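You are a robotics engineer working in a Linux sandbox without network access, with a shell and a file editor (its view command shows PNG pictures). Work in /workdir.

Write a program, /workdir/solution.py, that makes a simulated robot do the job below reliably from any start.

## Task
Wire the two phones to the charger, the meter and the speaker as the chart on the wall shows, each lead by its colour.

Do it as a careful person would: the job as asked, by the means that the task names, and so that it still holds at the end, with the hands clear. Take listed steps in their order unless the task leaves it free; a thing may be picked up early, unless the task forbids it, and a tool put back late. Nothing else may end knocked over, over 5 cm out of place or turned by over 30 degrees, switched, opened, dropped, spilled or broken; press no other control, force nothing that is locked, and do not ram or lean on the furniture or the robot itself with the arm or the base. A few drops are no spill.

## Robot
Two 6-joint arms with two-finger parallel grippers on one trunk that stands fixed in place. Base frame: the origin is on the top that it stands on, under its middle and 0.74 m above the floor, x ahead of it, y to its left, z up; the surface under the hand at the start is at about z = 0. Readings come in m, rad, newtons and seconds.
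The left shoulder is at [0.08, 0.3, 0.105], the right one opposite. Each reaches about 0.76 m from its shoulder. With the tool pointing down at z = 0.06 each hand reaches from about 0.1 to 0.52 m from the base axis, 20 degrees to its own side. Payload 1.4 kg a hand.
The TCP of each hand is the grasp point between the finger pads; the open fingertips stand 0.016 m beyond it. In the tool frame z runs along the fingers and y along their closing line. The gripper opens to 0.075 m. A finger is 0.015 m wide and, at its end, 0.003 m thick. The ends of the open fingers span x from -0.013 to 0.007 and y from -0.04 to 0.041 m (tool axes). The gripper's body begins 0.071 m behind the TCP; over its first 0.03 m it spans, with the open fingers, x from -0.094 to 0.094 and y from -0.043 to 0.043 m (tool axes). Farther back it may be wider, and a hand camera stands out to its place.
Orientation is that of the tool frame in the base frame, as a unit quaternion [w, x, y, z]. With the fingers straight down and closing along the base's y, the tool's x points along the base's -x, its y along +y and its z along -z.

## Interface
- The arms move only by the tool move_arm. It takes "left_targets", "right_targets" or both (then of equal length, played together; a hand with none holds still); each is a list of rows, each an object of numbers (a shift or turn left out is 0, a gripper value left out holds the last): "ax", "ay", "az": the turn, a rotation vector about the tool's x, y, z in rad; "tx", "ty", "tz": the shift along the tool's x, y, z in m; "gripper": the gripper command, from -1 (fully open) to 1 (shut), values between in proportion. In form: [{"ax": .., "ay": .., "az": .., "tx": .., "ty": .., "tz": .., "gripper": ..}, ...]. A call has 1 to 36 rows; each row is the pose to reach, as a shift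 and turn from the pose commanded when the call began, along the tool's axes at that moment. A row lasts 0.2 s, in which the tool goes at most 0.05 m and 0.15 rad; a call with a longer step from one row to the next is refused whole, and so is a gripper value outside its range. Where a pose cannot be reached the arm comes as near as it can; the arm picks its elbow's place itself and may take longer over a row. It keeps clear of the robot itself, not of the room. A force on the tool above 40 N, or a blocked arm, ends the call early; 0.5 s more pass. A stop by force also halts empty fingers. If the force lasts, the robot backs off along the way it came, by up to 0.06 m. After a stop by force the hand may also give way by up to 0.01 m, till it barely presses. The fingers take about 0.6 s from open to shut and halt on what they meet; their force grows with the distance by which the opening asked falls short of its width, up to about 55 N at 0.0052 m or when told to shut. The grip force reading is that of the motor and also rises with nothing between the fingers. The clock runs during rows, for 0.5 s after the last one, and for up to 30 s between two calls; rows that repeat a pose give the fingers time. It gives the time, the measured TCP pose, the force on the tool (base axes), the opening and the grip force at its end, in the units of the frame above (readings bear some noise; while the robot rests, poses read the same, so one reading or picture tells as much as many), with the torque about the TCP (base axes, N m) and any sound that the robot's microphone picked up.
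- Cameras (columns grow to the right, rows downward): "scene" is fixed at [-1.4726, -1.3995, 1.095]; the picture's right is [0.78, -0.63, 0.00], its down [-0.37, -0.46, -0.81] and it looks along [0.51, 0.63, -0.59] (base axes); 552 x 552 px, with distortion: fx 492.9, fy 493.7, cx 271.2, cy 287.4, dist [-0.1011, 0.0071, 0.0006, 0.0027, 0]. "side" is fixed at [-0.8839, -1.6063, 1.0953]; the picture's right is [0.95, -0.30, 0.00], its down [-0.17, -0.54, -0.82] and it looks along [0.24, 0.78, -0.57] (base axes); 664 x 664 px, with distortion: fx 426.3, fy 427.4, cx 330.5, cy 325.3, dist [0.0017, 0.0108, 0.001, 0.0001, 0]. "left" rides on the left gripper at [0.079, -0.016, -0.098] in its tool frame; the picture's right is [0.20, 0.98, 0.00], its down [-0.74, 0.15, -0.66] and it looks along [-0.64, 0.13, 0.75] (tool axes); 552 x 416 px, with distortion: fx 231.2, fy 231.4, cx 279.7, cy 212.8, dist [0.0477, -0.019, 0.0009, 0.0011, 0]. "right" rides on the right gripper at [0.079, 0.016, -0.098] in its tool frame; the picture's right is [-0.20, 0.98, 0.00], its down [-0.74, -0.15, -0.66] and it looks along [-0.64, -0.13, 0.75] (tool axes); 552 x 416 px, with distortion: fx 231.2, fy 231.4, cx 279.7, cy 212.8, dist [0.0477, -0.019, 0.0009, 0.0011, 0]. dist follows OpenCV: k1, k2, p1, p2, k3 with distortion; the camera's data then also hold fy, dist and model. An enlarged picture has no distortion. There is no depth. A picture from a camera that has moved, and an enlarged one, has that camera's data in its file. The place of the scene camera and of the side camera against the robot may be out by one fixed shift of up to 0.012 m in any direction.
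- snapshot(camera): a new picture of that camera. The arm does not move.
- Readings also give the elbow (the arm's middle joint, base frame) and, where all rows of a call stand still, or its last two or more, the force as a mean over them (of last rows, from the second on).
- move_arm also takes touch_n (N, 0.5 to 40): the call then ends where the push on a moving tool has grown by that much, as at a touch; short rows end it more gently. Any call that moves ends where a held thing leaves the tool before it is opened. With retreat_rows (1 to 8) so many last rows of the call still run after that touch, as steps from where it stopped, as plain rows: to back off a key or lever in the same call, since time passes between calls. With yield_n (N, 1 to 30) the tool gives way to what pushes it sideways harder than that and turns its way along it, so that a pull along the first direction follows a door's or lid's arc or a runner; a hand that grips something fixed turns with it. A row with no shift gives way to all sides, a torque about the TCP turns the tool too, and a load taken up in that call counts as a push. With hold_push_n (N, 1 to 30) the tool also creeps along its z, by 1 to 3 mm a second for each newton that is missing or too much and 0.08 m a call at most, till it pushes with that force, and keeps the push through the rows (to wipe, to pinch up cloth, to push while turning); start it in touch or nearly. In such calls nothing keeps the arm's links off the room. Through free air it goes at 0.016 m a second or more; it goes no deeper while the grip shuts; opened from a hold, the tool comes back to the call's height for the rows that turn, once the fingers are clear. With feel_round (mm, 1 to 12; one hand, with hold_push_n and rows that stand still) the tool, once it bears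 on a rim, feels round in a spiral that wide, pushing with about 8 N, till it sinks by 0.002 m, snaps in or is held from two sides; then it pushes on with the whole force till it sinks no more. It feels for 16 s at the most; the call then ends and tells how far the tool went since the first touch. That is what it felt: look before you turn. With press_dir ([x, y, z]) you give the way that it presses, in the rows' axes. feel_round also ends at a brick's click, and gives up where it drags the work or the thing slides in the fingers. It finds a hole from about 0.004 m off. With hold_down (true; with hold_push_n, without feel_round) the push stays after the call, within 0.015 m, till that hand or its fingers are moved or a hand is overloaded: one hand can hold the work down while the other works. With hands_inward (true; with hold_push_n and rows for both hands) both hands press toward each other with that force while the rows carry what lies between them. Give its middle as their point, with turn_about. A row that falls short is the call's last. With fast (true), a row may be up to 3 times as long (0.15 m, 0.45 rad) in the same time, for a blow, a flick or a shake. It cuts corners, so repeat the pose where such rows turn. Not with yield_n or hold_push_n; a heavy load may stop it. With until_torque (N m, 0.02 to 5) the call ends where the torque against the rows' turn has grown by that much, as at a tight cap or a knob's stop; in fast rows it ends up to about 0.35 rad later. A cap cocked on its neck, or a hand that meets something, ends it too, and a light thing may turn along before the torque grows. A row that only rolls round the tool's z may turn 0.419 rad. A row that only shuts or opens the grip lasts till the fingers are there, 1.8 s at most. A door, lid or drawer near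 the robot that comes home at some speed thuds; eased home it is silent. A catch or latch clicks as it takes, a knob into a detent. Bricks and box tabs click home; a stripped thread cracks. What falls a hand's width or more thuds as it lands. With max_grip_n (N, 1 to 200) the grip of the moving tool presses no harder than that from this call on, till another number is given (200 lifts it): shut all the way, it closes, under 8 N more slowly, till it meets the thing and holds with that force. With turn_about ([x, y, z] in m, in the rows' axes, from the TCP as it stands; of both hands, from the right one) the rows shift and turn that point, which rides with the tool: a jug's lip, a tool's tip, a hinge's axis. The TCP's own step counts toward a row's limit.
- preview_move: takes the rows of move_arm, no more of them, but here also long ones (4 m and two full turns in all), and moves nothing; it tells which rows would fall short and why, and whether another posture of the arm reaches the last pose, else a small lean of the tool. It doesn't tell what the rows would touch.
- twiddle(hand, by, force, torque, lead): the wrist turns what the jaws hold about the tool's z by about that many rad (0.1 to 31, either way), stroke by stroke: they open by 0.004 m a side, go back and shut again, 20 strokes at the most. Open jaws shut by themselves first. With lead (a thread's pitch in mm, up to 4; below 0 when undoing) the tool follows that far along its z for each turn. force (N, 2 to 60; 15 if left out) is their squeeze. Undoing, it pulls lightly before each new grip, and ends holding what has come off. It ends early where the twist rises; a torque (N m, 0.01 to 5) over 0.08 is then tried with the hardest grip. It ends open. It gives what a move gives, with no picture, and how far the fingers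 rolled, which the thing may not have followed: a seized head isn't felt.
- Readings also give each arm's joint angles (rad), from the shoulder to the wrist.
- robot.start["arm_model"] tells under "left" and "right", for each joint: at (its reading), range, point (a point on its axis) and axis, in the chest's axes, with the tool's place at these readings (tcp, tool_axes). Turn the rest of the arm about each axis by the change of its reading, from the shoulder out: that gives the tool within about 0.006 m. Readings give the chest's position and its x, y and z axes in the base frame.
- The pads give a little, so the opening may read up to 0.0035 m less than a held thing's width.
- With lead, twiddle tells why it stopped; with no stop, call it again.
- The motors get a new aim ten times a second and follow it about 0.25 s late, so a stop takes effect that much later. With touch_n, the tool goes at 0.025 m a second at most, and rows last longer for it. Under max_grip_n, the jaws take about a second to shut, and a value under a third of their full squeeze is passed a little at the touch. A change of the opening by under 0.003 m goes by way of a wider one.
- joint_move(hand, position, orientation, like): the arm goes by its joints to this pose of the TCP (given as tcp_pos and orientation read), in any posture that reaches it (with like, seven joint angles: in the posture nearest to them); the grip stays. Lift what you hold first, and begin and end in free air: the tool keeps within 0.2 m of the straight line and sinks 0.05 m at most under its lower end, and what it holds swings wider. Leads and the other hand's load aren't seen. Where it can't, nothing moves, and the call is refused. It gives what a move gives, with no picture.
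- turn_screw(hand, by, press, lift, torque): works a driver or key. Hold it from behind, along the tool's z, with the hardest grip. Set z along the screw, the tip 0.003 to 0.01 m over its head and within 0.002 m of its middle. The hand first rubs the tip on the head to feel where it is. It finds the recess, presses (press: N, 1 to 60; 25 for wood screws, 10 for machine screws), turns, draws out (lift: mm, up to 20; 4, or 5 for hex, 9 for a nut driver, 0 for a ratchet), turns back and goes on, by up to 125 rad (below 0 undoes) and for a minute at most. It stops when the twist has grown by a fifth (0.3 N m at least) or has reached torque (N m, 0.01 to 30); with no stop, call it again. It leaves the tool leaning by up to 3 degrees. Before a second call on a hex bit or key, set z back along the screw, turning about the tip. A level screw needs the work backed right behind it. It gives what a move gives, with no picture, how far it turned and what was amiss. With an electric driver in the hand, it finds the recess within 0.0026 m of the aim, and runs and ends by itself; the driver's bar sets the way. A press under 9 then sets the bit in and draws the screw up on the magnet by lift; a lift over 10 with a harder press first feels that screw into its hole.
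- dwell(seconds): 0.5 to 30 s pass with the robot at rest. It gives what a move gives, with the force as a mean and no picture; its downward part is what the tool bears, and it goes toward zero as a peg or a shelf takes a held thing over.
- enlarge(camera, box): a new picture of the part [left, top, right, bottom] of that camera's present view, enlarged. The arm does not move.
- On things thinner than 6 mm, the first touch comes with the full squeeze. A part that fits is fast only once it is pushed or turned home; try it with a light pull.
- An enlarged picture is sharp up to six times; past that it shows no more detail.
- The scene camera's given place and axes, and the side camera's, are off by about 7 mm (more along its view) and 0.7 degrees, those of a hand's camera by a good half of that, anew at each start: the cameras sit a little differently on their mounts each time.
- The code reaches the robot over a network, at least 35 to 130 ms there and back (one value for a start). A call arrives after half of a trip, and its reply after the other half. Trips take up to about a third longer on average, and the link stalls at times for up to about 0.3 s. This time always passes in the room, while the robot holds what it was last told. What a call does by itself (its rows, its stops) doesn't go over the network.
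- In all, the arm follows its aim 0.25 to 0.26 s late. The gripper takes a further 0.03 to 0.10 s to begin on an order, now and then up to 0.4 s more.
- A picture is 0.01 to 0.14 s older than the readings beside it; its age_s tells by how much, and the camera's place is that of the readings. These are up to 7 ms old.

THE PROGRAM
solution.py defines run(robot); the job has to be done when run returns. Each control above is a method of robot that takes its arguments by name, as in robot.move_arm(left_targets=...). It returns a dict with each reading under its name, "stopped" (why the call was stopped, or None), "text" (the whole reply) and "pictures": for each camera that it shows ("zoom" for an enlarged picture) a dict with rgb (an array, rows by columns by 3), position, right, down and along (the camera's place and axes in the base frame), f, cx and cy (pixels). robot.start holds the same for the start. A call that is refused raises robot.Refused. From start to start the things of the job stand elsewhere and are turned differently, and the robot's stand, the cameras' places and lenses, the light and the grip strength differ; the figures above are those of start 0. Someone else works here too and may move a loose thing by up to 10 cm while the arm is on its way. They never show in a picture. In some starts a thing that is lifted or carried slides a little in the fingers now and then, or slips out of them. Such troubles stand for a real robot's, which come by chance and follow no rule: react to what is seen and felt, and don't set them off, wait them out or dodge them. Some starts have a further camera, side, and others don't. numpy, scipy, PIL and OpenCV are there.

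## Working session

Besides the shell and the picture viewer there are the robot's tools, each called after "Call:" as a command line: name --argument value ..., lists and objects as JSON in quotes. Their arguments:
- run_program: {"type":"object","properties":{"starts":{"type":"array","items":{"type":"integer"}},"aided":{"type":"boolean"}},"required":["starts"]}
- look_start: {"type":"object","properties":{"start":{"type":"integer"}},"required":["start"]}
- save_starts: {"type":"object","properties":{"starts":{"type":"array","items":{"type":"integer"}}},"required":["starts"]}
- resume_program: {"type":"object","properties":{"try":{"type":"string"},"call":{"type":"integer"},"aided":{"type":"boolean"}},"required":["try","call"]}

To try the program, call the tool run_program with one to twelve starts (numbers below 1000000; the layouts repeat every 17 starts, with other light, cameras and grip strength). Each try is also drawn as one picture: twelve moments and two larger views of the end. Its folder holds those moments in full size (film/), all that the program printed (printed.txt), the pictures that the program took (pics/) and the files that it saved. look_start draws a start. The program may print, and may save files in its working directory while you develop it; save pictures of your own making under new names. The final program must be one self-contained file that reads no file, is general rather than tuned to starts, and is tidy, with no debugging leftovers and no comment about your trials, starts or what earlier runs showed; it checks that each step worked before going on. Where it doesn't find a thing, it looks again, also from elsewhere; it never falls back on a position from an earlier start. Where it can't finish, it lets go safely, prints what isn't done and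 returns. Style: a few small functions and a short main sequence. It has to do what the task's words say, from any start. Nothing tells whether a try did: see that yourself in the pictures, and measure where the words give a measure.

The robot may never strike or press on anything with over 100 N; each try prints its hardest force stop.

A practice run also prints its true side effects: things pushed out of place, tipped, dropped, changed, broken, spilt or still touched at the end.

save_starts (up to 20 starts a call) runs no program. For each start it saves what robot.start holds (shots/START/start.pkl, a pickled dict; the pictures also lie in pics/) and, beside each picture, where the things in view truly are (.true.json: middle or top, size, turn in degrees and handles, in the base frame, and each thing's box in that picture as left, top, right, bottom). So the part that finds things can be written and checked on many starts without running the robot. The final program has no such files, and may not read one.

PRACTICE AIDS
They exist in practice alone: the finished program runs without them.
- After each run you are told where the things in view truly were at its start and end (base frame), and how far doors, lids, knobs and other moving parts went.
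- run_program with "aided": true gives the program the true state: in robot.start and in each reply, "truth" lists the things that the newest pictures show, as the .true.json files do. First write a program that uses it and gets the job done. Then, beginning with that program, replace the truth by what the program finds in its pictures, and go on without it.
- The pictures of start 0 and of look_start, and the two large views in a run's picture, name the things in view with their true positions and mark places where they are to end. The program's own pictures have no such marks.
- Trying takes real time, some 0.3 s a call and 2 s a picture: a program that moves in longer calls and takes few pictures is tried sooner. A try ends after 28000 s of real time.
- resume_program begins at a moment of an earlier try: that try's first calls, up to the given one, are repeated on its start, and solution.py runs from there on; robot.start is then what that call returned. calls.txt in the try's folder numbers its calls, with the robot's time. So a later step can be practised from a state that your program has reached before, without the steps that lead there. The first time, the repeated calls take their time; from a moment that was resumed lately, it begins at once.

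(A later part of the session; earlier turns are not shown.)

```bash
cd /workdir && cat dev/a_geom.py dev/b_vision.py dev/c_things.py
```

```text
"""Wire two phones, a charger, a meter and a speaker with five coloured leads, as the wall chart shows.

Poses are 4 x 4 matrices in metres. The world frame is the shelf's: x points into the devices, whose
faces lie at x = 0, and z = 0 is the table. A plug's frame sits in the middle of the front of its
body, with x along its metal tip, so that it equals the socket's frame once the plug is home.
"""
from collections import Counter, namedtuple
from itertools import groupby, permutations, product

import cv2
import numpy as np
from numpy.linalg import inv, norm
from scipy.spatial.transform import Rotation

MM = 0.001
DEG = np.pi / 180
RNG = np.random.default_rng(0)


class Trouble(Exception):
    """A step did not work."""


# ---------------------------------------------------------------- geometry

def rot(vector):
    return cv2.Rodrigues(np.array(vector, float))[0]


def frame(place=(0, 0, 0), axes=np.eye(3)):
    pose = np.eye(4)
    pose[:3, :3], pose[:3, 3] = axes, place
    return pose


def shift(x=0., y=0., z=0.):
    return frame((x, y, z))


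def nudge(step):
    """The pose for a shift and a rotation vector."""
    return frame(step[:3], rot(step[3:]))


def gap(a, b):
    """The shift and rotation vector from pose a to pose b, in a's axes."""
    step = inv(a) @ b
    return np.r_[step[:3, 3], Rotation.from_matrix(step[:3, :3]).as_rotvec()]


def level(place, yaw=0.):
    return frame(place, rot([0, 0, yaw]))


def tool(place, yaw=0., tilt=0.):
    """A tool pose whose fingers point down, and forward by tilt."""
    return level(place, yaw) @ frame(axes=rot([0, np.pi - tilt, 0]))


def heading(pose):
    """The yaw of a plug or a tool, taken from its y axis."""
    return np.arctan2(-pose[0, 1], pose[1, 1])


def carry(pose, points):
    return np.asarray(points) @ np.swapaxes(pose[..., :3, :3], -1, -2) + (
        pose[:3, 3] if pose.ndim == 2 else pose[:, None, :3, 3])


def unit(v):
    return v / (norm(v, axis=-1, keepdims=True) + 1e-12)


def dot(a, b):
    return (a * b).sum(-1)


def grid(*axes):
    return np.stack(np.meshgrid(*axes, indexing='ij'), -1).reshape(-1, len(axes))


# ---------------------------------------------------------------- pictures

# hue and its half width in degrees, least and most saturation, most brightness
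TINTS = {'red': (3, 9, .5, 2, 2), 'orange': (22, 7, .58, 2, 2), 'yellow': (48, 9, .6, 2, 2),
         'wood': (37, 8, .28, .62, 2), 'green': (122, 30, .18, .48, 2), 'pink': (342, 18, .18, .48, 2),
         'purple': (275, 22, .3, 2, 2), 'blue': (223, 14, .38, 2, 2), 'black': (0, 200, -1, .21, .3),
         'grey': (0, 200, -1, .26, 2), 'any': (0, 200, -1, 2, 2)}
TINT = {name: i for i, name in enumerate(TINTS)}
TINT_TABLE = np.array(list(TINTS.values()), np.float32)
TABLE_COLOUR = np.float32([.285, .4, .295])  # pictures are balanced so that the green table has this colour


def likeness(hsv, tint):
    """How well colours match a tint, from 0 to 1."""
    hue, width, low, high, bright = np.moveaxis(TINT_TABLE[tint], -1, 0)
    off = np.abs((hsv[..., 0] - hue + 180) % 360 - 180)
    room = np.minimum(np.minimum(hsv[..., 1] - low, high - hsv[..., 1]), 2 * (bright - hsv[..., 2]))
    return np.clip((width - off) / 6 + .5, 0, 1) * np.clip(room / .1 + .5, 0, 1)


def peek(image, pixels):
    """The image's values at these pixels; zero outside it."""
    flat = pixels.reshape(len(pixels), -1, 2).astype(np.float32)
    return cv2.remap(image, flat, None, cv2.INTER_LINEAR).reshape(pixels.shape[:-1] + image.shape[2:])


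def balance(rgb, gains):
    """Gains that give the table its standard colour; the given ones if it is hardly in view."""
    some = cv2.blur(rgb.astype(np.float32), (5, 5))[::4, ::4]
    hsv = cv2.cvtColor(some, cv2.COLOR_RGB2HSV)
    table = some[(np.abs(hsv[..., 0] - 105) < 40) & (hsv[..., 1] > .22) & (hsv[..., 2] > .6 * hsv[..., 2].mean())]
    if gains is None:
        return TABLE_COLOUR / np.median(table, 0)
    if len(table) < .1 * hsv[..., 0].size:
        return gains
    return gains * TABLE_COLOUR[1] / (gains[1] * np.median(table[:, 1]))


class Picture:
    """An undistorted picture with its camera's pose; free is 0 where the gripper covers it."""

    def __init__(self, shot, pose, gains):
        self.rgb = cv2.GaussianBlur(shot['rgb'] * gains, (0, 0), .7)
        self.hsv = cv2.cvtColor(self.rgb, cv2.COLOR_RGB2HSV)
        self.f, self.centre, self.pose = shot['f'], np.array([shot['cx'], shot['cy']]), pose
        self.free = np.ones(self.rgb.shape[:2], np.float32)

    def project(self, points):
        """Pixels of points given in the camera's frame."""
        return self.centre + self.f * points[..., :2] / np.maximum(points[..., 2:], MM)

    def pixels(self, points):
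        return self.project(carry(inv(self.pose), points))

    def cover(self, points, margin):
        """Mark the hull of these points as covered."""
        hull = cv2.convexHull(np.rint(self.pixels(points)).astype(np.int32))
        cv2.fillConvexPoly(self.free, hull, 0)
        cv2.polylines(self.free, [hull], True, 0, max(1, int(2 * margin * self.f / .12)))

    def match(self, spots, poses, blur):
        """For each pose, how well spots (x, y, z, tint, weight) show their tints."""
        total = 0
        for tint in np.unique(spots[:, 3]):
            like = cv2.GaussianBlur((likeness(self.hsv, int(tint)) - .5) * self.free, (0, 0), blur)
            some = spots[spots[:, 3] == tint]
            total = total + peek(like, self.pixels(carry(poses, some[:, :3]))) @ some[:, 4]
        return 2 * total / np.abs(spots[:, 4]).sum()


def spots(tint, weight, xs, ys, zs):
    return grid(xs, ys, zs, [TINT[tint]], [weight])


# ---------------------------------------------------------------- fitting shapes to pictures

EDGE = np.dtype([('at', float, 3), ('n1', float, 3), ('n2', float, 3), ('radius', float),
                 ('inside', int), ('outside', int), ('weight', float), ('hole', bool)])


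def box_edges(low, high, radius, inside, outside='any', step=4 * MM, keep=lambda normal: True):
    """Samples along the rounded edges of a box, each with the normals of its two faces."""
    low, high, rows = np.add(low, radius), np.subtract(high, radius), []
    for axis, s1, s2 in grid(range(3), (-1, 1), (-1, 1)):
        n1, n2 = s1 * np.eye(3)[axis - 1], s2 * np.eye(3)[axis - 2]
        count = int(round((high - low)[axis] / step)) * keep(n1 + n2)
        for i in range(count):
            at = np.where(n1 + n2 > 0, high, low)
            at[axis] = low[axis] + (i + .5) / count * (high - low)[axis]
            rows.append((at, n1, n2, radius, TINT[inside], TINT[outside], 1, False))
    return np.array(rows, EDGE)


def corner_edges(low, high, radius, inside):
    """Samples on the rounded corners of a box."""
    rows = []
    for *signs, axis, angle in grid((-1, 1), (-1, 1), (-1, 1), range(3), (30, 60)):
        pole, side = (np.roll(v, axis) * signs for v in ([1, 0, 0], [0, np.cos(angle * DEG), np.sin(angle * DEG)]))
        at = np.where(np.greater(signs, 0), high - radius, low + radius)
        rows.append((at, pole, side, radius, TINT[inside], TINT['any'], 1, False))
    return np.array(rows, EDGE)


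def patch_edges(corners, normal, inside, outside, count, hole=False):
    """Samples round a flat patch."""
    rows = []
    for a, b in zip(corners, np.roll(corners, -1, 0)):
        out = unit(np.cross(b - a, normal))
        out *= np.sign(out @ (a - corners.mean(0)))
        for t in np.linspace(0, 1, count + 2)[1:-1]:
            rows.append((a + t * (b - a), normal, unit(.01 * out - normal), 0, TINT[inside], TINT[outside],
                         1 + hole, hole))
    return np.array(rows, EDGE)


class Shape:
    """Edge samples, and boxes (low and high corner) that can hide them."""

    def __init__(self, edges, solids):
        self.edges, self.solids = np.concatenate(edges), np.array(solids)

    def outline(self, picture, pose):
        """The samples that are seen, with their points and outward normals in the camera's frame."""
        view, edges = inv(picture.pose) @ pose, self.edges
        eye = inv(view)[:3, 3]
        sight = unit(edges['at'] - eye)
        out = unit(np.cross(np.cross(edges['n1'], edges['n2']), sight))
        out *= np.sign(dot(out, edges['n1'] + edges['n2']))[:, None]
        at = edges['at'] + edges['radius'][:, None] * out
        hits = (self.solids - (at + .5 * MM * out)[:, None, None]) / (eye - at + 1e-9)[:, None, None]
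        hidden = (np.maximum(hits.min(2).max(2), .005) < np.minimum(hits.max(2).min(2), 1)).any(1)
        at = carry(view, at)
        seen = (dot(edges['n1'], sight) * dot(edges['n2'], sight) < 0) & ~hidden & (at[:, 2] > .03)
        seen &= peek(picture.free, picture.project(at)) > .99
        return edges[seen], at[seen], out[seen] @ view[:3, :3].T


def find_edges(picture, edges, pixels, normals, reach, blur):
    """Along each normal, the three likeliest edges: their distances in pixels and their strengths."""
    steps = np.arange(-reach - 3., reach + 4) * blur
    line = pixels[:, None] + steps[:, None] * normals[:, None]
    side = 1.5 * blur * normals[:, None, ::-1] * [1, -1]
    colour = sum(peek(picture.rgb, line + s * side) for s in (-1, 0, 1)) / 3
    hsv = cv2.cvtColor(colour, cv2.COLOR_RGB2HSV)
    inside, outside = likeness(hsv, edges['inside'][:, None]), likeness(hsv, edges['outside'][:, None])
    change = colour[:, 2:] - colour[:, :-2]
    dark, telling = edges['hole'][:, None], edges['inside'][:, None] < TINT['black']
    slope = np.where(dark, np.maximum(change.sum(2), 0) / 1.7, norm(change, axis=2))
    free = peek(picture.free, line) > .99
    gate = inside[:, :-6] * outside[:, 6:] * (1 - .9 * telling * inside[:, 6:]) * free[:, :-6] * free[:, 6:]
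    peak = (slope[:, 2:-2] >= slope[:, 1:-3]) & (slope[:, 2:-2] >= slope[:, 3:-1])
    strength = np.sqrt(slope[:, 2:-2] * gate * peak / (colour[:, 3:-3].max(2) + .1))
    strength *= np.where(dark, np.sqrt(strength / (strength.max(1, keepdims=True) + 1e-9)), 1)
    i, j = np.arange(len(edges))[:, None], np.argsort(-strength, 1)[:, :3]
    before, at, after = (slope[i, j + k] for k in (1, 2, 3))
    distance = steps[3:-3][j] + blur * np.clip(.5 * (before - after) / (before - 2 * at + after - 1e-9), -.5, .5)
    return distance, np.clip(strength[i, j] / .2 - .7, 0, 1.5)


def edge_equations(shape, picture, pose, reach):
    """Edges found near the shape's outline, and how each moves (in pixels) with a step of the pose."""
    edges, at, out = shape.outline(picture, pose)
    if len(edges) < 4:
        return None
    scale = picture.f / at[:, 2]
    blur = max(1., .17 * MM * np.median(scale))
    distance, strength = find_edges(picture, edges, picture.project(at), unit(out[:, :2]),
                                    int(np.clip(reach * np.median(scale) / blur, 2, 50)), blur)
    own = out @ (inv(picture.pose) @ pose)[:3, :3]
    rates = np.c_[own, np.cross(edges['at'], own)] * (scale / norm(out[:, :2], axis=1))[:, None]
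    return distance, strength, rates, scale, .3 * edges['weight']


def fit(shape, pictures, prior, spread, reaches, start=None):
    """The shape's pose, its covariance and the share of its outline that lies on edges.

    spread is the covariance of the prior in the shape's axes; reaches are the search distances in mm.
    """
    pose, stiffness = prior if start is None else start, inv(spread)
    for reach in np.multiply(reaches, MM):
        parts = [p for p in (edge_equations(shape, picture, pose, reach) for picture in pictures) if p]
        if not parts:
            return prior, spread, 0.
        distance, strength, rates, scale, weight = map(np.concatenate, zip(*parts))
        moved, loose = gap(prior, pose), rates / (reach * scale[:, None])
        steps = RNG.multivariate_normal(np.zeros(6), inv(stiffness + loose.T @ loose * 24 / len(rates)),
                                        48 if reach > MM else 1, method='cholesky')
        steps[0] = 0
        for share in (.4, .3, .2, .15, .1, .1, .07, .07):
            width = np.maximum(.6, reach * scale * share)[:, None]
            miss = distance - (steps @ rates.T)[..., None]
            pull = strength / (1 + (miss / width) ** 2 / 2) ** 2
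            support = pull.sum(2) + .3
            pull *= weight[:, None] / width ** 2 / support[..., None]
            hessian = (rates.T * pull.sum(2)[:, None]) @ rates + stiffness
            slope = (pull * miss).sum(2) @ rates - (steps + moved) @ stiffness
            steps += np.linalg.solve(hessian, slope[..., None])[..., 0]
        best = np.argmax(np.log(support) @ weight - dot((steps + moved) @ stiffness, steps + moved) / 2)
        pose = pose @ nudge(steps[best])
    close = np.abs(miss[best]) < np.maximum(1, .15 * MM * scale)[:, None]
    return pose, inv(hessian[best]), (close & (strength > 0)).any(1).mean()


def spread(shifts, turns, about=(0, 0, 0)):
    """The covariance of a pose that is unsure by shifts (mm) and by turns (degrees) about a point."""
    lever = np.eye(6)
    lever[:3, 3:] = np.cross(np.eye(3), about)
    return lever @ np.diag(np.r_[np.ones(3) * shifts * MM, np.ones(3) * turns * DEG] ** 2) @ lever.T


# ---------------------------------------------------------------- the things (sizes in mm)

SHELF_TOP, SHELF_FRONT, SHELF_ENDS = 30, -3.5, (-307.4, 227.7)
# middle, width, depth, height, edge radius, tint
DEVICES = {'speaker': (175, 84, 70, 72, 2.8, 'grey'), 'white phone': (78, 66, 135, 15, 3.8, 'any'),
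           'charger': (-40, 126, 90, 44, 3.4, 'grey'), 'meter': (-166, 84, 60, 44, 3.7, 'yellow'),
           'pink phone': (-263, 66, 135, 15, 3.8, 'pink')}
# device, kind, y, z
SOCKETS = {'speaker 5 V': ('speaker', 'barrel', 195, 45), 'speaker AUX': ('speaker', 'jack', 155, 45),
           'white phone jack': ('white phone', 'jack', 97, 36.6), 'white phone USB': ('white phone', 'C', 70, 36.6),
           'charger 5 V': ('charger', 'barrel', 2, 45), 'charger 1': ('charger', 'A', -40, 45),
           'charger 2': ('charger', 'A', -82, 45), 'meter IN': ('meter', 'C', -146, 45),
           'meter OUT': ('meter', 'A', -186, 45), 'pink phone USB': ('pink phone', 'C', -263, 36.6)}
# half width and half height of the dark opening
OPENINGS = {'barrel': (2.7, 2.7), 'jack': (2, 2), 'A': (6.37, 2.46), 'C': (4.85, 1.8)}
# width and height of the body, length of the metal tip
PLUGS = {'barrel': (11, 11, 10), 'jack': (10, 10, 14), 'A': (16, 9, 9), 'C': (13, 8, 7)}
BODY = 26 * MM
MIDDLE = np.array([-BODY / 2, 0, 0])


def opening_edges(kind, y, z):
    wide, high = OPENINGS[kind]
    if wide == high:
        angles = np.arange(12) * np.pi / 6
        ring, count = np.c_[np.cos(angles), np.sin(angles)] / np.cos(np.pi / 12), 1
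    else:
        ring, count = np.array([[-1, -1], [1, -1], [1, 1], [-1, 1]]), 4
    corners = np.c_[0 * ring[:, 0], ring * [wide, high] + [y, z]] * MM
    return patch_edges(corners, [-1, 0, 0], 'any', 'any', count, hole=True)


def device_box(name):
    middle, width, depth, height = DEVICES[name][:4]
    return np.array([[0, middle - width / 2, SHELF_TOP], [depth, middle + width / 2, SHELF_TOP + height]]) * MM


def device_edges(name):
    """A device's openings and its outline above the cradle, or a phone's screen."""
    (low, high), (radius, tint) = device_box(name), DEVICES[name][4:]
    parts = [opening_edges(*socket[1:]) for socket in SOCKETS.values() if socket[0] == name]
    if 'phone' in name:
        screen = grid((low[0] + 4 * MM, high[0] - 3 * MM), (low[1] + 4.1 * MM, high[1] - 4.1 * MM), [high[2]])
        return parts + [patch_edges(screen[[0, 1, 3, 2]], [0, 0, 1], 'grey', tint, 14)]
    outline = box_edges(low, high, radius * MM, tint, keep=lambda normal: normal[2] >= 0)
    return parts + [outline[outline['at'][:, 2] > 40 * MM]]


def shelf_shape():
    board = np.array([[SHELF_FRONT, SHELF_ENDS[0], 0], [140, SHELF_ENDS[1], SHELF_TOP]]) * MM
    edges = [box_edges(*board, .3 * MM, 'wood', 'green', 5 * MM, lambda normal: normal[0] < 0 and normal[2] <= 0)]
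    edges += [part for name in DEVICES for part in device_edges(name)]
    return Shape(edges, np.array([board] + [device_box(name) for name in DEVICES]) + [[1.2 * MM], [-1.2 * MM]])


def shelf_spots():
    along = np.linspace(*SHELF_ENDS, 32)[1:-1]
    parts = [spots('wood', 1, [SHELF_FRONT], along, (4, 26)), spots('green', 1, (-9, -20), along, [0]),
             spots('green', 1, [SHELF_FRONT], np.add(SHELF_ENDS, (-5, 5)), (5, 10, 15))]
    for middle, width, _, height, _, tint in DEVICES.values():
        across = middle + np.linspace(-.42, .42, 6) * width
        parts.append(spots('grey' if tint == 'any' else tint, 1 + (tint in ('yellow', 'pink')), [0], across,
                           SHELF_TOP + height * np.array([.2, .55, .85])))
    return np.vstack(parts) * [MM, MM, MM, 1, 1]


def plug_box(size):
    return np.array([[-BODY, -size[0] / 2 * MM, -size[1] / 2 * MM], [0, size[0] / 2 * MM, size[1] / 2 * MM]])


def plug_shape(size, colour):
    body, neck = plug_box(size), np.array([[-9, -2.9, -2.9], [0, 2.9, 2.9]]) * MM - [BODY, 0, 0]
    edges = np.r_[box_edges(*body, 2 * MM, colour, step=MM), corner_edges(*body, 2 * MM, colour)]
    if colour == 'black':  # its glossy rim mirrors the colour behind it, so only darkness tells
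        edges['inside'], edges['hole'] = TINT['any'], True
    return Shape([edges], [body + [[.8 * MM], [-.8 * MM]], neck])


def plug_spots(colour):
    """Points on a plug and its cable, and round it, about the middle of its body."""
    return np.vstack([spots(colour, 1, np.linspace(-10, 10, 7), (-3.5, 0, 3.5), [0]),
                      spots(colour, 2, (-15, -19, -23, -27), [0], [0]),
                      spots(colour, -1, (-8, 0, 8), (-13, 13), [0]),
                      spots(colour, -1, (-22, -28), (-8, 8), [0]),
                      spots(colour, -1.5, (19, 23), (-3, 0, 3), [0])]) * [MM, MM, MM, 1, 1]


def socket_pose(name):
    return shift(0, *np.multiply(SOCKETS[name][2:], MM))


SHELF = shelf_shape()
```

```bash
cd /workdir && cat dev/d_hand.py dev/e_find.py
```

```text
# ---------------------------------------------------------------- a hand and its camera

FULL_WIDTH = 75 * MM
FINGERTIP = np.array([7, 1.1, 16]) * MM  # the corner nearest the camera, from the finger's inner face
# cuts through a finger: z, least and most x, least and most y from its inner face
FINGER = [grid((xa, xb), (ya, yb), [z]) * MM for z, xa, xb, ya, yb in (
    (16, -6, 7, 0, 2.3), (-11.5, -31, 7.6, .5, 7), (-38, -52, 8, 2, 17.5), (-70, -60, 10, 3, 32))]
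PALM = grid((-20, 30), (-45, 45), (-66, -90)) * MM
JOINT_SLACK = .025  # a turn that takes up a joint's friction and play
WHOLE_VIEW = [20, 30, 540, 416]
TRAVEL_HEIGHT = .095


def camera_pose(shot):
    return frame(shot['position'], Rotation.from_matrix(np.c_[shot['right'], shot['down'], shot['along']]).as_matrix())


class Hand:
    """One arm. Its readings are off, so a Kalman filter learns their errors from pictures of the shelf.

    The errors are six joint offsets, six joint sags, the tool's mounting and the shelf's place.
    """

    def __init__(self, robot, side):
        self.robot, self.side, self.reply = robot, side, robot.start
        self.outward = 1 if side == 'left' else -1
        model, joints = robot.start['arm_model'][side], [0, 1, 3, 4, 5, 6]
        chest = np.array(robot.start['chest position'])
        self.zero, self.limits = np.array(model['at'])[joints], np.array(model['range'])[joints]
        self.points, self.axes = np.array(model['point'])[joints] + chest, unit(np.array(model['axis'])[joints])
        self.tip = frame(model['tcp'] + chest, Rotation.from_matrix(np.transpose(model['tool_axes'])).as_matrix())
        self.lens = robot.start['pictures'][side]
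        self.eye = inv(self.reading()) @ camera_pose(self.lens)
        self.gains = balance(self.lens['rgb'], None)
        self.errors = np.r_[np.zeros(18), .44, .1, 0]
        self.doubt = np.diag(np.r_[.05, [.03] * 5, [.1] * 6, [.004] * 3, [.01] * 3, .04, .09, .002] ** 2)
        self.learnt_at = np.eye(4)

    def read(self, name):
        return np.array(self.reply[f'{self.side}_{name}'])

    def reading(self):
        return frame(self.read('tcp_pos'), Rotation.from_quat(np.roll(self.read('orientation'), -1)).as_matrix())

    def forward(self, joints):
        """The tool's pose at these joint angles, and its Jacobian."""
        pose, axes, points = np.eye(4), [], []
        for axis, point, angle in zip(self.axes, self.points, joints - self.zero):
            axes.append(pose[:3, :3] @ axis)
            points.append(carry(pose, point))
            turn = rot(axis * angle)
            pose = pose @ frame(point - turn @ point, turn)
        pose = pose @ self.tip
        return pose, np.hstack([np.cross(axes, pose[:3, 3] - points), axes]).T

    def true_pose(self, joints, errors=None):
        errors = self.errors if errors is None else errors
        pose, rates = self.forward(joints)
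        load = rates[2] + np.cross(rates[3:].T, -.1 * pose[:3, 2])[:, 2]
        return frame(-errors[18:]) @ self.forward(joints + errors[:6] + errors[6:12] * load)[0] @ nudge(errors[12:18])

    def solve(self, target, model, joints):
        """The joint angles at which the model gives the target pose, or None."""
        for _ in range(40):
            pose = model(joints)
            miss = (gap(pose, target).reshape(2, 3) @ pose[:3, :3].T).ravel()
            if norm(miss) < 5e-5:
                return joints
            rates = self.forward(joints)[1]
            step = np.linalg.solve(rates.T @ rates + 1e-5 * np.eye(6), rates.T @ miss)
            joints = joints + step * min(1, .4 / np.abs(step).max())
        return None

    def joints(self):
        rough = self.read('joint angles')[[0, 1, 3, 4, 5, 6]]
        exact = self.solve(self.reading(), lambda joints: self.forward(joints)[0], rough)
        return rough if exact is None else exact

    def pose(self):
        return self.true_pose(self.joints())

    def leeway(self, *targets):
        """How far the joints stay from their limits at these poses, in radians; negative if out of reach."""
        least = 1.
        for target in targets:
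            joints = self.solve(target, self.true_pose, self.zero)
            if joints is None:
                return -1.
            least = min(least, *(joints - self.limits[:, 0]), *(self.limits[:, 1] - joints))
        return least

    def unsureness(self):
        """The pose's rates of change with the errors, and its covariance, in the tool's axes."""
        joints = self.joints()
        pose = self.true_pose(joints)
        rates = np.transpose([gap(pose, self.true_pose(joints, self.errors + step)) / MM for step in np.eye(21) * MM])
        return rates, rates @ self.doubt @ rates.T + spread(1.2, .25)

    def learn(self, measured, covariance):
        """Update the errors from a measured pose of the tool, unless it is much like the last one."""
        if norm(gap(self.learnt_at, measured) * [1, 1, 1, .1, .1, .1]) < 15 * MM:
            return
        before = self.errors
        for _ in range(2):
            rates, expected = self.unsureness()
            gain = self.doubt @ rates.T @ inv(expected + 4 * covariance)
            self.errors = before + gain @ (gap(self.pose(), measured) + rates @ (self.errors - before))
        self.doubt, self.learnt_at = self.doubt - gain @ rates @ self.doubt, measured

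    def rows(self, steps, grip=None):
        """Play shifts and turns, given from the present pose in the tool's axes."""
        rows = [dict(zip(('tx', 'ty', 'tz', 'ax', 'ay', 'az'), map(float, step))) for step in steps]
        if grip is not None:
            rows[0]['gripper'] = float(1 - 2 * grip / FULL_WIDTH)
        self.reply = self.robot.move_arm(**{f'{self.side}_targets': rows})
        if self.reply['stopped']:
            raise Trouble(self.reply['stopped'])

    def open(self, width):
        self.rows([np.zeros(6)] * 2, grip=width)

    def go(self, *targets, stride=30 * MM, grip=None):
        """Move through these poses on straight lines, turning about the vertical the way that the wrist can."""
        joints, here = self.joints(), self.pose()
        origin, steps = self.forward(joints)[0], []
        for target in targets:
            yaws = np.array([heading(here), heading(target)])
            a, b = (level((0, 0, 0), -yaw) @ frame(axes=pose[:3, :3]) for yaw, pose in zip(yaws, (here, target)))
            way, lean = target[:3, 3] - here[:3, 3], gap(a, b)
            count = int(max(norm(way) / stride, (norm(lean) + np.ptp(yaws)) / (4 * stride))) + 1
            for t in np.arange(1, count + 1) / count:
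                waypoint = level(here[:3, 3] + t * way, yaws @ [1 - t, t]) @ a @ nudge(t * lean)
                joints = self.solve(waypoint, self.true_pose, joints)
                if joints is None:
                    raise Trouble('a place is out of reach')
                steps.append(self.forward(np.clip(joints, *(self.limits + [.02, -.02]).T))[0])
            here = target
        while steps:
            part, steps = steps[:35], steps[35:]
            self.rows([gap(origin, pose) for pose in part + part[-1:]], grip)
            origin = part[-1]

    def travel(self, *targets, **options):
        """Go up, over to the first pose, down to it and on through the others."""
        ends = self.pose(), targets[0]
        self.go(*(shift(z=max(0, TRAVEL_HEIGHT - pose[2, 3])) @ pose for pose in ends), *targets, **options)

    def park(self):
        self.travel(tool(np.array([.27, .42 * self.outward, .17]) - self.errors[18:], 0, 25 * DEG))

    def glide(self, step, run_up):
        """Move by a small step, but arrive along run_up, so that every joint's friction acts as last time."""
        joints = self.joints()
        origin, pose = self.forward(joints)[0], self.true_pose(joints) @ nudge(step)
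        end, start = (self.solve(frame(way) @ pose, self.true_pose, joints) for way in ((0, 0, 0), -run_up))
        if end is None or start is None:
            raise Trouble('a place is out of reach')
        way = np.copysign(np.maximum(np.abs(end - start), JOINT_SLACK), end - start)
        self.rows([gap(origin, self.forward(end - t * way)[0]) for t in (1, 1, .7, .45, .25, .1, 0, 0)])

    def look(self, point=None, size=None):
        """A picture of the whole view, or one enlarged to show so many metres round a point."""
        pose, box = self.pose(), WHOLE_VIEW
        if point is not None:
            x, y, z = carry(inv(pose @ self.eye), point)
            half = np.clip(self.lens['f'] * size / z / 2, 46, 260) * np.array([1, .755])
            middle = np.array([self.lens['cx'], self.lens['cy']]) + self.lens['f'] * np.array([x, y]) / z
            middle = np.clip(middle, half, [552, 416] - half)
            box = np.rint(np.r_[middle - half, middle + half]).astype(int).tolist()
        shot = self.robot.enlarge(camera=self.side, box=box)['pictures']['zoom']
        self.gains = balance(shot['rgb'], self.gains)
        return self.hide_fingers(Picture(shot, pose @ self.eye, self.gains))

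    def hide_fingers(self, picture, sides=(-1, 1)):
        pose = picture.pose @ inv(self.eye)
        picture.free[:] = 1
        picture.cover(carry(pose, PALM), MM)
        for side in sides:
            for cuts in zip(FINGER, FINGER[1:]):
                picture.cover(carry(pose, (np.vstack(cuts) + [0, self.read('width') / 2, 0]) * [1, side, 1]), .7 * MM)
        return picture

    def calibrate_eye(self):
        """Place the camera by where it sees the open fingertips, dark against the wall."""
        picture = self.look(carry(self.pose(), FINGERTIP * [1, 0, 1]), .12)
        bright, view, lhs, rhs = picture.hsv[..., 2], inv(self.eye), [], []
        dark = (bright < (np.percentile(bright, 3) + np.median(bright)) / 2).astype(np.uint8)
        for side in (-1, 1):
            point = carry(view, (FINGERTIP + [0, self.read('width') / 2, 0]) * [1, side, 1])
            (x, y), r = picture.project(point).astype(int), int(16 * MM * picture.f / point[2])
            left, top = max(x - r, 0), max(y - r, 0)
            labels = cv2.connectedComponents(dark[top:y + 2 * r, left:x + r])[1]
            if not labels[-1].any():
                raise Trouble('a fingertip is not to be seen')
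            rows, columns = np.nonzero(labels == np.bincount(labels[-1][labels[-1] > 0]).argmax())
            end = rows <= rows.min() + .6 * MM * picture.f / point[2]
            seen = np.array([columns[end].mean() + left, rows.min() + top - .5])
            across = np.c_[np.eye(2), (picture.centre - seen) / picture.f]
            lhs.append(across @ view[:3, :3])
            rhs.append(across @ point)
        correction = frame(np.linalg.lstsq(np.vstack(lhs), np.concatenate(rhs), rcond=None)[0])
        if norm(correction[:3, 3]) > 20 * MM:
            raise Trouble('the fingertips are not where they should be')
        self.eye = correction @ self.eye


# ---------------------------------------------------------------- finding things

def in_axes(covariance, pose):
    """A covariance given in a pose's axes, in those of its parent frame."""
    turn = np.kron(np.eye(2), pose[:3, :3])
    turn[:3, 3:] = np.cross(np.eye(3), pose[:3, 3]) @ pose[:3, :3]
    return turn @ covariance @ turn.T


def guess_shelf(picture, covariance):
    """The shelf's rough pose, by its colours."""
    middle, wide, marks = np.zeros(6), covariance, shelf_spots()
    for blur, count in zip(np.geomspace(6, 1, 10), [6000] + [800] * 9):
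        steps = RNG.multivariate_normal(middle, wide, count)
        poses = np.array([nudge(step) for step in steps])
        score = 150 * picture.match(marks, poses, blur * picture.f / 250) - .3 * dot(steps @ inv(covariance), steps)
        best = steps[np.argsort(-score)[:60]]
        wide = .75 * (best - middle).T @ (best - middle) / len(best) + .15 * wide
        middle = best.mean(0)
    return nudge(middle)


def see_shelf(hand, picture):
    """Fit the shelf, learn the arm's errors from it and correct the picture's pose; tells if it worked."""
    pose = hand.pose()
    covariance = in_axes(hand.unsureness()[1], pose)
    for attempt in range(3):
        start = guess_shelf(picture, covariance) if attempt or np.trace(hand.doubt[18:, 18:]) > 9e-3 else None
        shelf, unsure, share = fit(SHELF, [picture], np.eye(4), 4 * covariance, (8, 5, 3, 2, 1), start)
        say('  shelf', attempt, round(share, 2), len(SHELF.outline(picture, shelf)[0]), fmt(gap(pose, inv(shelf) @ pose)))  #D
        if share > .62:
            picture.pose = inv(shelf) @ picture.pose
            hand.learn(inv(shelf) @ pose, in_axes(unsure, inv(pose) @ shelf))
            return True
    show('noshelf', picture, (SHELF, np.eye(4)))  #D
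    return False


def spot_plugs(picture, colour):
    """Places that look like a plug of this colour lying on the table, best first, as (score, pose)."""
    xs, ys = np.arange(-.5, -.005, MM), np.arange(-.6, .5, MM)
    table = grid(xs, ys, [5 * MM]).reshape(len(xs), len(ys), 3)
    like = peek(likeness(picture.hsv, TINT[colour]) * picture.free, picture.pixels(table))
    thick = cv2.blur(like, (7, 7)) * (cv2.blur(like, (35, 35)) < .6)
    seeds = table[::2, ::2][thick[::2, ::2] > max(.6, np.sort(thick, axis=None)[-2400])]
    if not len(seeds):
        return []
    turns = np.array([level((0, 0, 0), yaw) for yaw in np.arange(-180, 180, 10) * DEG])
    poses = np.tile(turns, (len(seeds), 1, 1))
    poses[:, :3, 3] = np.repeat(seeds, len(turns), 0)
    scores, found = picture.match(plug_spots(colour), poses, .5), []
    while scores.max() > .5 and len(found) < 4:
        best = poses[scores.argmax()]
        found.append((scores.max(), best @ shift(BODY / 2)))
        near = np.abs(carry(inv(best), poses[:, :3, 3]))
        scores[(near[:, 0] < 24 * MM) & (near[:, 1] < 10 * MM)] = 0
    return found



Plug = namedtuple('Plug', 'colour kind size pose')  # size is the body's width and height as it lies


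def examine(picture, colour, kinds, near):
    """The plug that lies near a point, of whichever of these kinds, flat or on its edge; or None."""
    guesses = [pose for _, pose in spot_plugs(picture, colour) if norm(carry(pose, MIDDLE) - near) < 25 * MM]
    sizes = {size: kind for kind in kinds for size in (PLUGS[kind][:2], PLUGS[kind][1::-1])}
    best, least = None, .6
    for guess, size in product(guesses[:1], sizes):
        prior = level([*guess[:2, 3], size[1] / 2 * MM], heading(guess))
        pose, _, share = fit(plug_shape(size, colour), [picture], prior, spread((4, 4, 2), (5, 5, 10), MIDDLE),
                             (5, 3, 2, 1))
        say('  examine', colour, size, fmt(pose), round(share, 2))  #D
        if share > least:
            best, least = Plug(colour, sizes[size], size, pose), share
    show('examine', picture, *([(plug_shape(best.size, colour), best.pose)] if best else []))  #D
    return best
```

```bash
cd /workdir && cat dev/f_handle.py dev/g_job.py dev/hook.py tmp/lib.py tmp/harvest.py
```

```text
# ---------------------------------------------------------------- the bench

SEARCH_PLACES = grid((-.11, -.24), np.linspace(-.33, .33, 6), [0])


class Bench:
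    """Both hands, of which one works while the other is parked, and what is known of the plugs."""

    def __init__(self, robot):
        self.hands = [Hand(robot, 'right'), Hand(robot, 'left')]
        self.hand = None
        self.seated = {}  # socket: colour
        self.last_seen = {}  # colour: place

    def use(self, hand):
        if self.hand not in (None, hand):
            self.hand.park()
        self.hand = hand
        return hand

    def seated_boxes(self):
        return [carry(socket_pose(name), plug_box(PLUGS[SOCKETS[name][1]])) for name in self.seated]

    def locate(self, point=None, size=None, tip=None):
        """A picture whose pose is put right by the shelf in it, and whether that worked."""
        picture = self.hand.look(point, size)
        for box in self.seated_boxes():
            picture.cover(grid(*box.T), 2 * MM)
        if tip is not None:
            picture.cover(carry(self.hand.pose() @ tip, grid((-.05, 0), (-.008, .008), (-.006, .006))), MM)
        return picture, see_shelf(self.hand, picture)

    def look_over(self, place):
        """A picture from above of the table round a place, taken with the hand on that side if it can."""
        hands = sorted(self.hands, key=lambda hand: -hand.outward * (place[1] + hand.errors[19]))
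        for yaw, hand, tilt in product((0, 35, -35, 70, -70), hands, (12, 22, 0, -10)):
            pose = tool((0, 0, 0), yaw * DEG, tilt * DEG)
            sight = carry(pose, [-.36, 0, 1])
            pose = frame(place + .23 * sight / sight[2]) @ pose @ frame(-hand.eye[:3, 3])
            if hand.leeway(pose) > .08 and pose[0, 3] + hand.errors[18] > .17:
                self.use(hand).travel(pose)
                return self.locate()[0]
        return None


def calibrate(bench, hand):
    """Learn where the hand's camera, the arm and the shelf truly are."""
    if bench.hand:
        hand.errors[18:], hand.doubt[18:, 18:] = bench.hand.errors[18:], np.eye(3) * .012 ** 2
    side, here = bench.use(hand).outward, hand.pose()[:3, 3]
    hand.go(tool(here + [-.04, -.03 * side, .1], 0, 40 * DEG), tool(here + [-.04, -.08 * side, .2], 0, 80 * DEG))
    hand.calibrate_eye()
    hand.go(tool(here + [-.08, -.2 * side, .06], 0, 35 * DEG))
    seen = bench.locate()[1]
    for x, y, z, yaw, tilt in ((-.1, .03, .12, 0, 30), (-.06, .15, .08, 15, 40), (-.13, .07, .08, -25, 45),
                               (-.15, .09, .14, 20, 20), (-.06, .03, .075, 0, 35)):
        hand.go(tool((x, side * y - hand.errors[19], z if seen else z + .06), side * yaw * DEG, tilt * DEG))
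        seen += bench.locate()[1]
    say(hand.side, 'eye', hand.eye[:3, 3] * 1000, 'shelf', hand.errors[18:] * 1000, seen)  #D
    if seen < 2:
        raise Trouble('the shelf is not to be seen')


def find_plugs(bench, colour, kinds):
    """Search the table, from where this colour was last seen, for a loose plug of each of these kinds."""
    start, found = bench.last_seen.get(colour, np.array([-.11, 0, 0])), []
    for place in [start, *sorted(SEARCH_PLACES, key=lambda place: norm(place - start))]:
        picture = bench.look_over(place)
        if picture is None:
            continue
        show('over', picture)  #D
        for score, guess in spot_plugs(picture, colour):
            middle = carry(guess, MIDDLE)
            say(' spot', colour, round(float(score), 2), fmt(guess))  #D
            if all(norm(middle - carry(plug.pose, MIDDLE)) > 15 * MM for plug in found):
                close = bench.hand.look(middle, .1)
                close.pose = picture.pose
                found += filter(None, [examine(close, colour, kinds, middle)])
            for plugs in permutations(sorted(found, key=lambda plug: -plug.pose[1, 3]), len(kinds)):
                if [plug.kind for plug in plugs] == kinds:
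                    bench.last_seen[colour] = np.mean([carry(plug.pose, MIDDLE) for plug in plugs], 0)
                    return plugs
    raise Trouble('its plugs are not to be seen')


# ---------------------------------------------------------------- gripping a plug

TILT = 40 * DEG  # at this tilt the fingers' far edges stay clear of a device's face
GRIP_ROOM = 15 * MM
Grasp = namedtuple('Grasp', 'hand tilt turn')


def grasp_pose(size, tilt=TILT, turn=0.):
    """The tool's pose in the frame of a level plug, with its fingertips just above the plug's underside."""
    return level(MIDDLE, turn) @ tool([-5.5 * MM, 0, (.7 - size[1] / 2) * MM], 0, tilt) @ frame(-FINGERTIP * [1, 0, 1])


def upright(pose):
    return level(carry(pose, MIDDLE), heading(pose)) @ frame(-MIDDLE)


def clearance(bench, pose, width):
    """How far the gripper stays from the shelf, the devices, the seated plugs and the things beside the shelf."""
    finger = np.vstack([np.linspace(a, b, 6).reshape(-1, 3) for a, b in zip(FINGER, FINGER[1:])]) + [0, width / 2, 0]
    body = grid(np.linspace(-94, 94, 9), (-45, 0, 45), (-71, -100)) * MM
    points = carry(pose, np.vstack([finger, finger * [1, -1, 1], body]))[:, None]
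    boxes = np.array([*SHELF.solids, *bench.seated_boxes(), [[-.3, -1, -1], [1, SHELF_ENDS[0] * MM - .045, .025]]])
    return np.maximum(boxes[:, 0] - points, points - boxes[:, 1]).max(2).min()


def possible_grasps(bench, plug):
    """The ways to grip a plug that are within reach and clear, or else the least cramped one."""
    room = {}
    for turn, tilt, hand in product((0, np.pi), (TILT, 22 * DEG, 5 * DEG), bench.hands):
        pose = upright(plug.pose) @ grasp_pose(plug.size, tilt, turn)
        if hand.leeway(pose, shift(z=.06) @ pose) > .05:
            room[Grasp(hand, tilt, turn)] = clearance(bench, pose, plug.size[0] * MM + GRIP_ROOM)
    if not room:
        raise Trouble('a plug is out of reach')
    return [grasp for grasp in room if room[grasp] >= min(3 * MM, max(room.values()))]


def pick(bench, plug, grasp):
    """Look at the plug from above and from behind, grip it and lift it; gives its pose in the tool's frame."""
    hand, shape = bench.use(grasp.hand), plug_shape(plug.size, plug.colour)
    above = [shift(z=.06) @ upright(plug.pose) @ grasp_pose(plug.size, min(tilt * DEG, grasp.tilt), grasp.turn)
             for tilt in (15, 25, 40)]
    hand.travel(max(above, key=lambda pose: hand.leeway(pose) > .05), grip=plug.size[0] * MM + GRIP_ROOM)
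    pose, grip = plug.pose, grasp_pose(plug.size, grasp.tilt, grasp.turn)
    for unsure, reaches, height in ((spread((4, 4, 2.5), (4, 4, 5), MIDDLE), (8, 5, 3, 1), .025),
                                    (spread(2, 2, MIDDLE), (4, 2, 1), .01)):
        picture = hand.look(carry(pose, MIDDLE), .07)
        before = pose  #D
        pose, _, share = fit(shape, [picture], pose, unsure, reaches)
        say(' plug', fmt(pose), fmt(gap(before, pose)), round(share, 2)); show('plug', picture, (shape, pose))  #D
        if share < .55:
            raise Trouble('the plug is no longer where it was')
        hand.go(shift(z=height) @ upright(pose) @ grip)
    hand.go(upright(pose) @ grip, stride=6 * MM)
    say(' miss', fmt(gap(hand.pose(), upright(pose) @ grip)))  #D
    hand.open(0)
    say(' width', hand.read('width') * 1000, plug.size)  #D
    if not -3 < hand.read('width') / MM - plug.size[0] < .5:
        raise Trouble('the fingers did not close on the plug alone')
    return inv(grip)


def let_go(hand):
    hand.open(min(hand.read('width') + 9 * MM, FULL_WIDTH))
    hand.go(shift(z=.05) @ hand.pose() @ shift(z=-.015))


def put_down(hand, pose):
    """Carry the held plug until the tool is just above this pose, and leave it there."""
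    hand.travel(shift(z=.02) @ pose, stride=20 * MM)
    hand.go(shift(z=.002) @ pose, stride=8 * MM)
    let_go(hand)


# ---------------------------------------------------------------- plugging in

STIFFNESS = np.array([80, 80, 80, 10, 10, 10])  # of the joints, in N m per radian
STAND_OFF = 3 * MM


def see_held(hand, plug, held):
    """Measure the plug's pose in the fingers."""
    picture, shape = hand.look(carry(hand.pose() @ held, MIDDLE), .045), plug_shape(plug.size, plug.colour)
    if plug.colour != 'black':
        hand.hide_fingers(picture, [-hand.outward])
    prior = hand.pose() @ inv(grasp_pose(plug.size))
    pose, _, share = fit(shape, [picture], prior, spread((2, .8, 1.5), (1, 4, .7), MIDDLE), (4, 3, 2, 1, 1))
    say(' held', fmt(gap(prior, pose)), round(share, 2)); show('held', picture, (shape, pose))  #D
    if share < .65:
        raise Trouble('the plug has shifted in the fingers')
    return inv(hand.pose()) @ pose


def see_tip(bench, tip, seat):
    """The pose of the held plug's tip in the frame of its socket."""
    picture, seen = bench.locate(seat[:3, 3], .2, tip)
    if not seen:
        raise Trouble('the socket is not to be seen')
    return inv(seat) @ picture.pose @ inv(bench.hand.eye) @ tip


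def aim(bench, tip, seat, goal):
    """Bring the tip to a pose in front of its socket; gives the pose that it came to."""
    pose = see_tip(bench, tip, seat)
    for allowed in np.array([.6, .7, .8, .9, 1.1]) * MM:
        bench.hand.glide(gap(pose @ inv(tip), goal @ inv(tip)), np.array([.02, 0, 0]))
        pose = see_tip(bench, tip, seat)
        say(' aim', fmt(gap(goal, pose)))  #D
        if np.abs(gap(goal, pose)[1:3]).max() < allowed:
            break
    return pose


def push(bench, tip, seat, pose):
    """Push the plug home with growing force; if it does not go in, draw it back. Tells if it is home.

    The joints are soft, so each is turned on by as much as the force will bend it back.
    """
    hand = bench.hand
    start, sent = shift(-pose[0, 3]) @ hand.pose(), hand.joints()

    def press(depth, force):
        nonlocal sent
        joints = hand.solve(shift(depth) @ start, hand.true_pose, sent)
        tcp, rates = hand.forward(joints)
        joints = joints + rates.T @ np.r_[force, 0, 0, np.cross(tcp[:3, :3] @ tip[:3, 3], [force, 0, 0])] / STIFFNESS
        origin, way, sent = hand.forward(sent)[0], np.linspace(sent, joints, 5)[[1, 2, 3, 4, 4]], joints
        hand.rows([gap(origin, hand.forward(step)[0]) for step in way])
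        now = see_tip(bench, tip, seat)  #D
        say('  push', force, fmt(now), hand.read('ft_force'), hand.reply.get('heard') or '')  #D
        return now[0, 3]  #D
        return see_tip(bench, tip, seat)[0, 3]

    depth = 0
    for force in (0, 2, 4.5, 7, 10, 13, 16, 20):
        depth = press(max(depth, 0) + 2 * MM, force)
        if 'snap' in (hand.reply.get('heard') or ''):
            press(depth, 0)
            return True
        if force > 4 and depth < 2 * MM:
            break
    for force in (0, -4, -8, -12):
        if press(-10 * MM, force) < -2 * MM:
            break
    press(-15 * MM, 0)
    return False


def plug_in(bench, plug, held, socket):
    hand, seat, to_tip = bench.hand, socket_pose(socket), shift(PLUGS[plug.kind][2] * MM)
    ready = seat @ shift(-.022) @ inv(to_tip)
    hand.travel(ready @ inv(held), stride=20 * MM)
    for y, z in ((0, 0), (0, 0), (0, .8), (0, -.8)):
        if plug.colour == 'black':  # it shows only against the wood
            hand.go(shift(-.05, seat[1, 3], .022) @ inv(held))
            held = see_held(hand, plug, held)
            hand.go(ready @ inv(held))
        else:
            held = see_held(hand, plug, held)
        pose = aim(bench, held @ to_tip, seat, shift(-STAND_OFF, y * MM, z * MM))
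        if push(bench, held @ to_tip, seat, pose):
            bench.seated[socket] = plug.colour
            return let_go(hand)
    raise Trouble(f'the plug does not go into {socket}')


# ---------------------------------------------------------------- the job

def move_plug(bench, colour, sockets):
    """Plug in one end of a lead."""
    plugs = find_plugs(bench, colour, [SOCKETS[name][1] for name in sockets])
    ways = [socket_pose(name)[1, 3] - plug.pose[1, 3] for plug, name in zip(plugs, sockets)]
    first = 0 if sum(ways) > 0 else -1
    plug, socket = plugs[first], sockets[first]
    grasps = possible_grasps(bench, plug)
    grip = grasp_pose(plug.size)
    direct = {grasp: grasp.hand.leeway(upright(plug.pose) @ grip, socket_pose(socket) @ grip)
              for grasp in grasps if grasp.tilt == TILT and not grasp.turn}
    say('PLAN', colour, socket, plug.size, fmt(plug.pose), [(g.hand.side, round(g.tilt / DEG), round(g.turn)) for g in grasps], list(direct.values()))  #D
    if plug.size == PLUGS[plug.kind][:2] and max(direct.values(), default=0) > .08:
        plug_in(bench, plug, pick(bench, plug, max(direct, key=direct.get)), socket)
        return
    wish = np.array([-.09, socket_pose(socket)[1, 3], plug.size[1] / 2 * MM])
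    spots = [level(wish + [x, y, 0], yaw) for x, y, yaw in grid((0, -.04), np.arange(-.3, .3, .02), np.arange(-3, 4) * .7)]
    for spot in sorted(spots, key=lambda spot: norm(spot[:3, 3] - wish) + .15 * abs(heading(spot))):
        for grasp in grasps:
            pose = spot @ grasp_pose(plug.size, grasp.tilt, grasp.turn)
            if grasp.hand.leeway(pose, shift(z=.06) @ pose) > .08:
                say('STAGE', fmt(spot), grasp.hand.side, round(grasp.tilt / DEG), round(grasp.turn))  #D
                pick(bench, plug, grasp)
                bench.last_seen[colour] = spot[:3, 3]
                return put_down(grasp.hand, pose)


def connect(bench, colour, sockets):
    for _ in range(5):
        todo = [name for name in sockets if name not in bench.seated]
        if todo:
            try:
                move_plug(bench, colour, todo)
            except Trouble as trouble:
                print(f'{colour} lead: {trouble}')
                hand = bench.hand
                here = hand.pose()
                if hand.read('gripper_force') > 10 and here[2, 3] > .03:
                    put_down(hand, level([min(here[0, 3], -.09), here[1, 3], .006], heading(here)) @ grasp_pose((10, 10)))
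                else:
                    let_go(hand)


WIRING = {'blue': ('white phone USB', 'charger 1'), 'purple': ('meter OUT', 'pink phone USB'), 'orange': ('charger 2', 'meter IN'),
          'black': ('speaker AUX', 'white phone jack'), 'red': ('speaker 5 V', 'charger 5 V')}


def run(robot):
    bench = Bench(robot)
    for hand in bench.hands:
        calibrate(bench, hand)
    hand.travel(tool((-.12, 0, .22), 0, 80 * DEG))
    show('chart', hand.look()); show('chart', hand.look(np.array([.2, -.03, .17]), .5))
    for y in (.16, -.02, -.2):
        picture = bench.look_over(np.array([-.11, y, 0]))
        show('survey', picture)
        for colour in WIRING:
            found = [carry(pose, MIDDLE) for score, pose in spot_plugs(picture, colour) if score > .7]
            say(colour, np.array(found) * 1000)
            if len(found) >= 2 or found and colour not in bench.last_seen:
                bench.last_seen[colour] = np.mean(found[:2], 0)
    for colour, sockets in WIRING.items():
        connect(bench, colour, sockets)
    for y in (.1, -.15):
        show('end', bench.look_over(np.array([-.08, y, 0])))
    bench.hand.park()
    print('SEATED', len(bench.seated))

# ---- development hook
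import pickle, time, os, traceback
np.set_printoptions(suppress=True, precision=2, linewidth=200)
class Rec:
    def __init__(s, robot, replay=None, upto=0):
        s.robot = robot; s.log = []; s.replay = []; s.Refused = getattr(robot, 'Refused', Exception)
        if replay:
            s.start, log = load_log(replay); s.replay = log[:upto]
        else: s.start = robot.start
    def __getattr__(s, name):
        def call(**k):
            if s.replay:
                n, k0, r = s.replay.pop(0); assert n == name, (n, name, len(s.log))
            else:
                if s.robot is None: raise SystemExit('log over')
                r = getattr(s.robot, name)(**k)
            s.log.append((name, k, r))
            for l in r['text'].split('\n'):
                if name != 'enlarge' and not l.startswith(('left_', 'right_', 'chest', 'clock', 'left joints', 'right joints')): print('  ![%d]' % len(s.log), l[:300])
            return r
        return call
    def dump(s):
        log = []
        for n, k, r in s.log:
            r = dict(r); r.pop('text', None) if False else None
            if r.get('pictures'): r['pictures'] = {c: dict(p, rgb=cv2.imencode('.png', p['rgb'])[1]) for c, p in r['pictures'].items()}
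            log.append((n, k, r))
        pickle.dump((s.start, log), open('log.pkl', 'wb'))
def load_log(path):
    start, log = pickle.load(open(path + '/log.pkl', 'rb'))
    for n, k, r in log:
        for p in (r.get('pictures') or {}).values(): p['rgb'] = cv2.imdecode(p['rgb'], 1)
    return start, log
def draw(picture, items, s=1.5):
    im = cv2.resize((np.clip(picture.rgb,0,1) ** .8 * 255 * (.7 + .3 * picture.free[..., None])).astype(np.uint8)[:, :, ::-1], None, fx=s, fy=s, interpolation=cv2.INTER_CUBIC)
    for shape, pose in items:
        for u in picture.project(shape.outline(picture, pose)[1]):
            cv2.circle(im, tuple(int(v) for v in np.clip((u + .5) * s * 16 - 8, -1e6, 1e6)), 16, (255, 255, 0), -1, cv2.LINE_AA, 4)
    return np.ascontiguousarray(np.rot90(im, 2))
def show(name, picture, *items):
    cv2.imwrite('d%03d_%s.jpg' % (len(REC.log), name), draw(picture, items))
def fmt(pose_or_step):
    v = gap(np.eye(4), pose_or_step) if np.ndim(pose_or_step) == 2 else pose_or_step
    return '[%.1f %.1f %.1f | %.1f %.1f %.1f]' % (*(v[:3] / MM), *(v[3:] / DEG))
def say(*a): print('[%d]' % len(REC.log), *a)
_main = run
def run(robot):
    global REC
    REC = Rec(robot, *REPLAY)
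    try: _main(REC)
    except Exception: traceback.print_exc(file=__import__('sys').stdout)
    finally:
        if robot is not None: REC.dump()
import sys,os; os.chdir('/workdir')
FILES=[f for f in ('a_geom.py','b_vision.py','c_things.py','d_hand.py','e_find.py','f_handle.py','g_job.py') if os.path.exists('dev/'+f)]
src='def run(r):pass\n'+''.join(open('dev/'+f).read() for f in FILES)+'\nREPLAY=()\n'+open('dev/hook.py').read()
open('tmp/_all.py','w').write(src)
exec(compile(src,'tmp/_all.py','exec'))
class Fake:
    def __init__(s,start): s.start=start
def montage(ims,cols,cell=460,out='tmp/a.png'):
    ims=[cv2.resize(i,(cell,int(cell*i.shape[0]/i.shape[1])),interpolation=cv2.INTER_AREA) for i in ims]
    h=max(i.shape[0] for i in ims); r=np.zeros((h*-(-len(ims)//cols),cell*cols,3),np.uint8)
    for k,i in enumerate(ims): r[k//cols*h:k//cols*h+i.shape[0],k%cols*cell:k%cols*cell+cell]=i
    cv2.imwrite(out,r)
def load_fits(run):
    start,log=pickle.load(open(run+'/log.pkl','rb')); fits=pickle.load(open(run+'/fits.pkl','rb'))
    def pic(f):
        shot=dict(log[f['n']-1][2]['pictures']['zoom']); shot['rgb']=cv2.imdecode(shot['rgb'],1)
        p=Picture(shot,f['pose'].copy(),f['gains']); p.free=np.unpackbits(f['free'])[:p.free.size].reshape(p.free.shape).astype(np.float32); return p
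    return fits,pic
# replays a run offline with its own solution.py and stores every call of fit
import sys,os,pickle,io,contextlib,time
run=os.path.abspath(sys.argv[1]); os.makedirs('/tmp/hv',exist_ok=True); os.chdir('/tmp/hv')
G={'__name__':'x'}; exec(compile(open(run+'/solution.py').read(),'s','exec'),G)
np=G['np']; G['REPLAY']=(run,10**9); G['show']=lambda *a:None
out=[]; fit=G['fit']; ps=G['plug_shape']; Pic=G['Picture']; init=Pic.__init__
def init2(s,shot,pose,gains): init(s,shot,pose,gains); s.n=len(G['REC'].log); s.gains=gains
Pic.__init__=init2
def ps2(size,colour,*a,**k):
    s=ps(size,colour,*a,**k); s.tag=(size,colour); return s
G['plug_shape']=ps2
def fit2(shape,pics,prior,spread,reaches,start=None):
    r=fit(shape,pics,prior,spread,reaches,start); p=pics[0] if isinstance(pics,list) else pics; f=sys._getframe(1)
    out.append(dict(who=f.f_code.co_name,up=f.f_back.f_back.f_code.co_name,tag=getattr(shape,'tag',None),n=p.n,pose=p.pose.copy(),gains=p.gains,free=np.packbits(p.free>.5),prior=prior,spread=spread,reaches=reaches,start=start,result=r))
    return r
G['fit']=fit2
t=time.time()
try:
    with contextlib.redirect_stdout(io.StringIO()): G['run'](None)
except SystemExit: pass
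pickle.dump(out,open(run+'/fits.pkl','wb')); print(run,len(out),len(G['REC'].log),time.time()-t)
```

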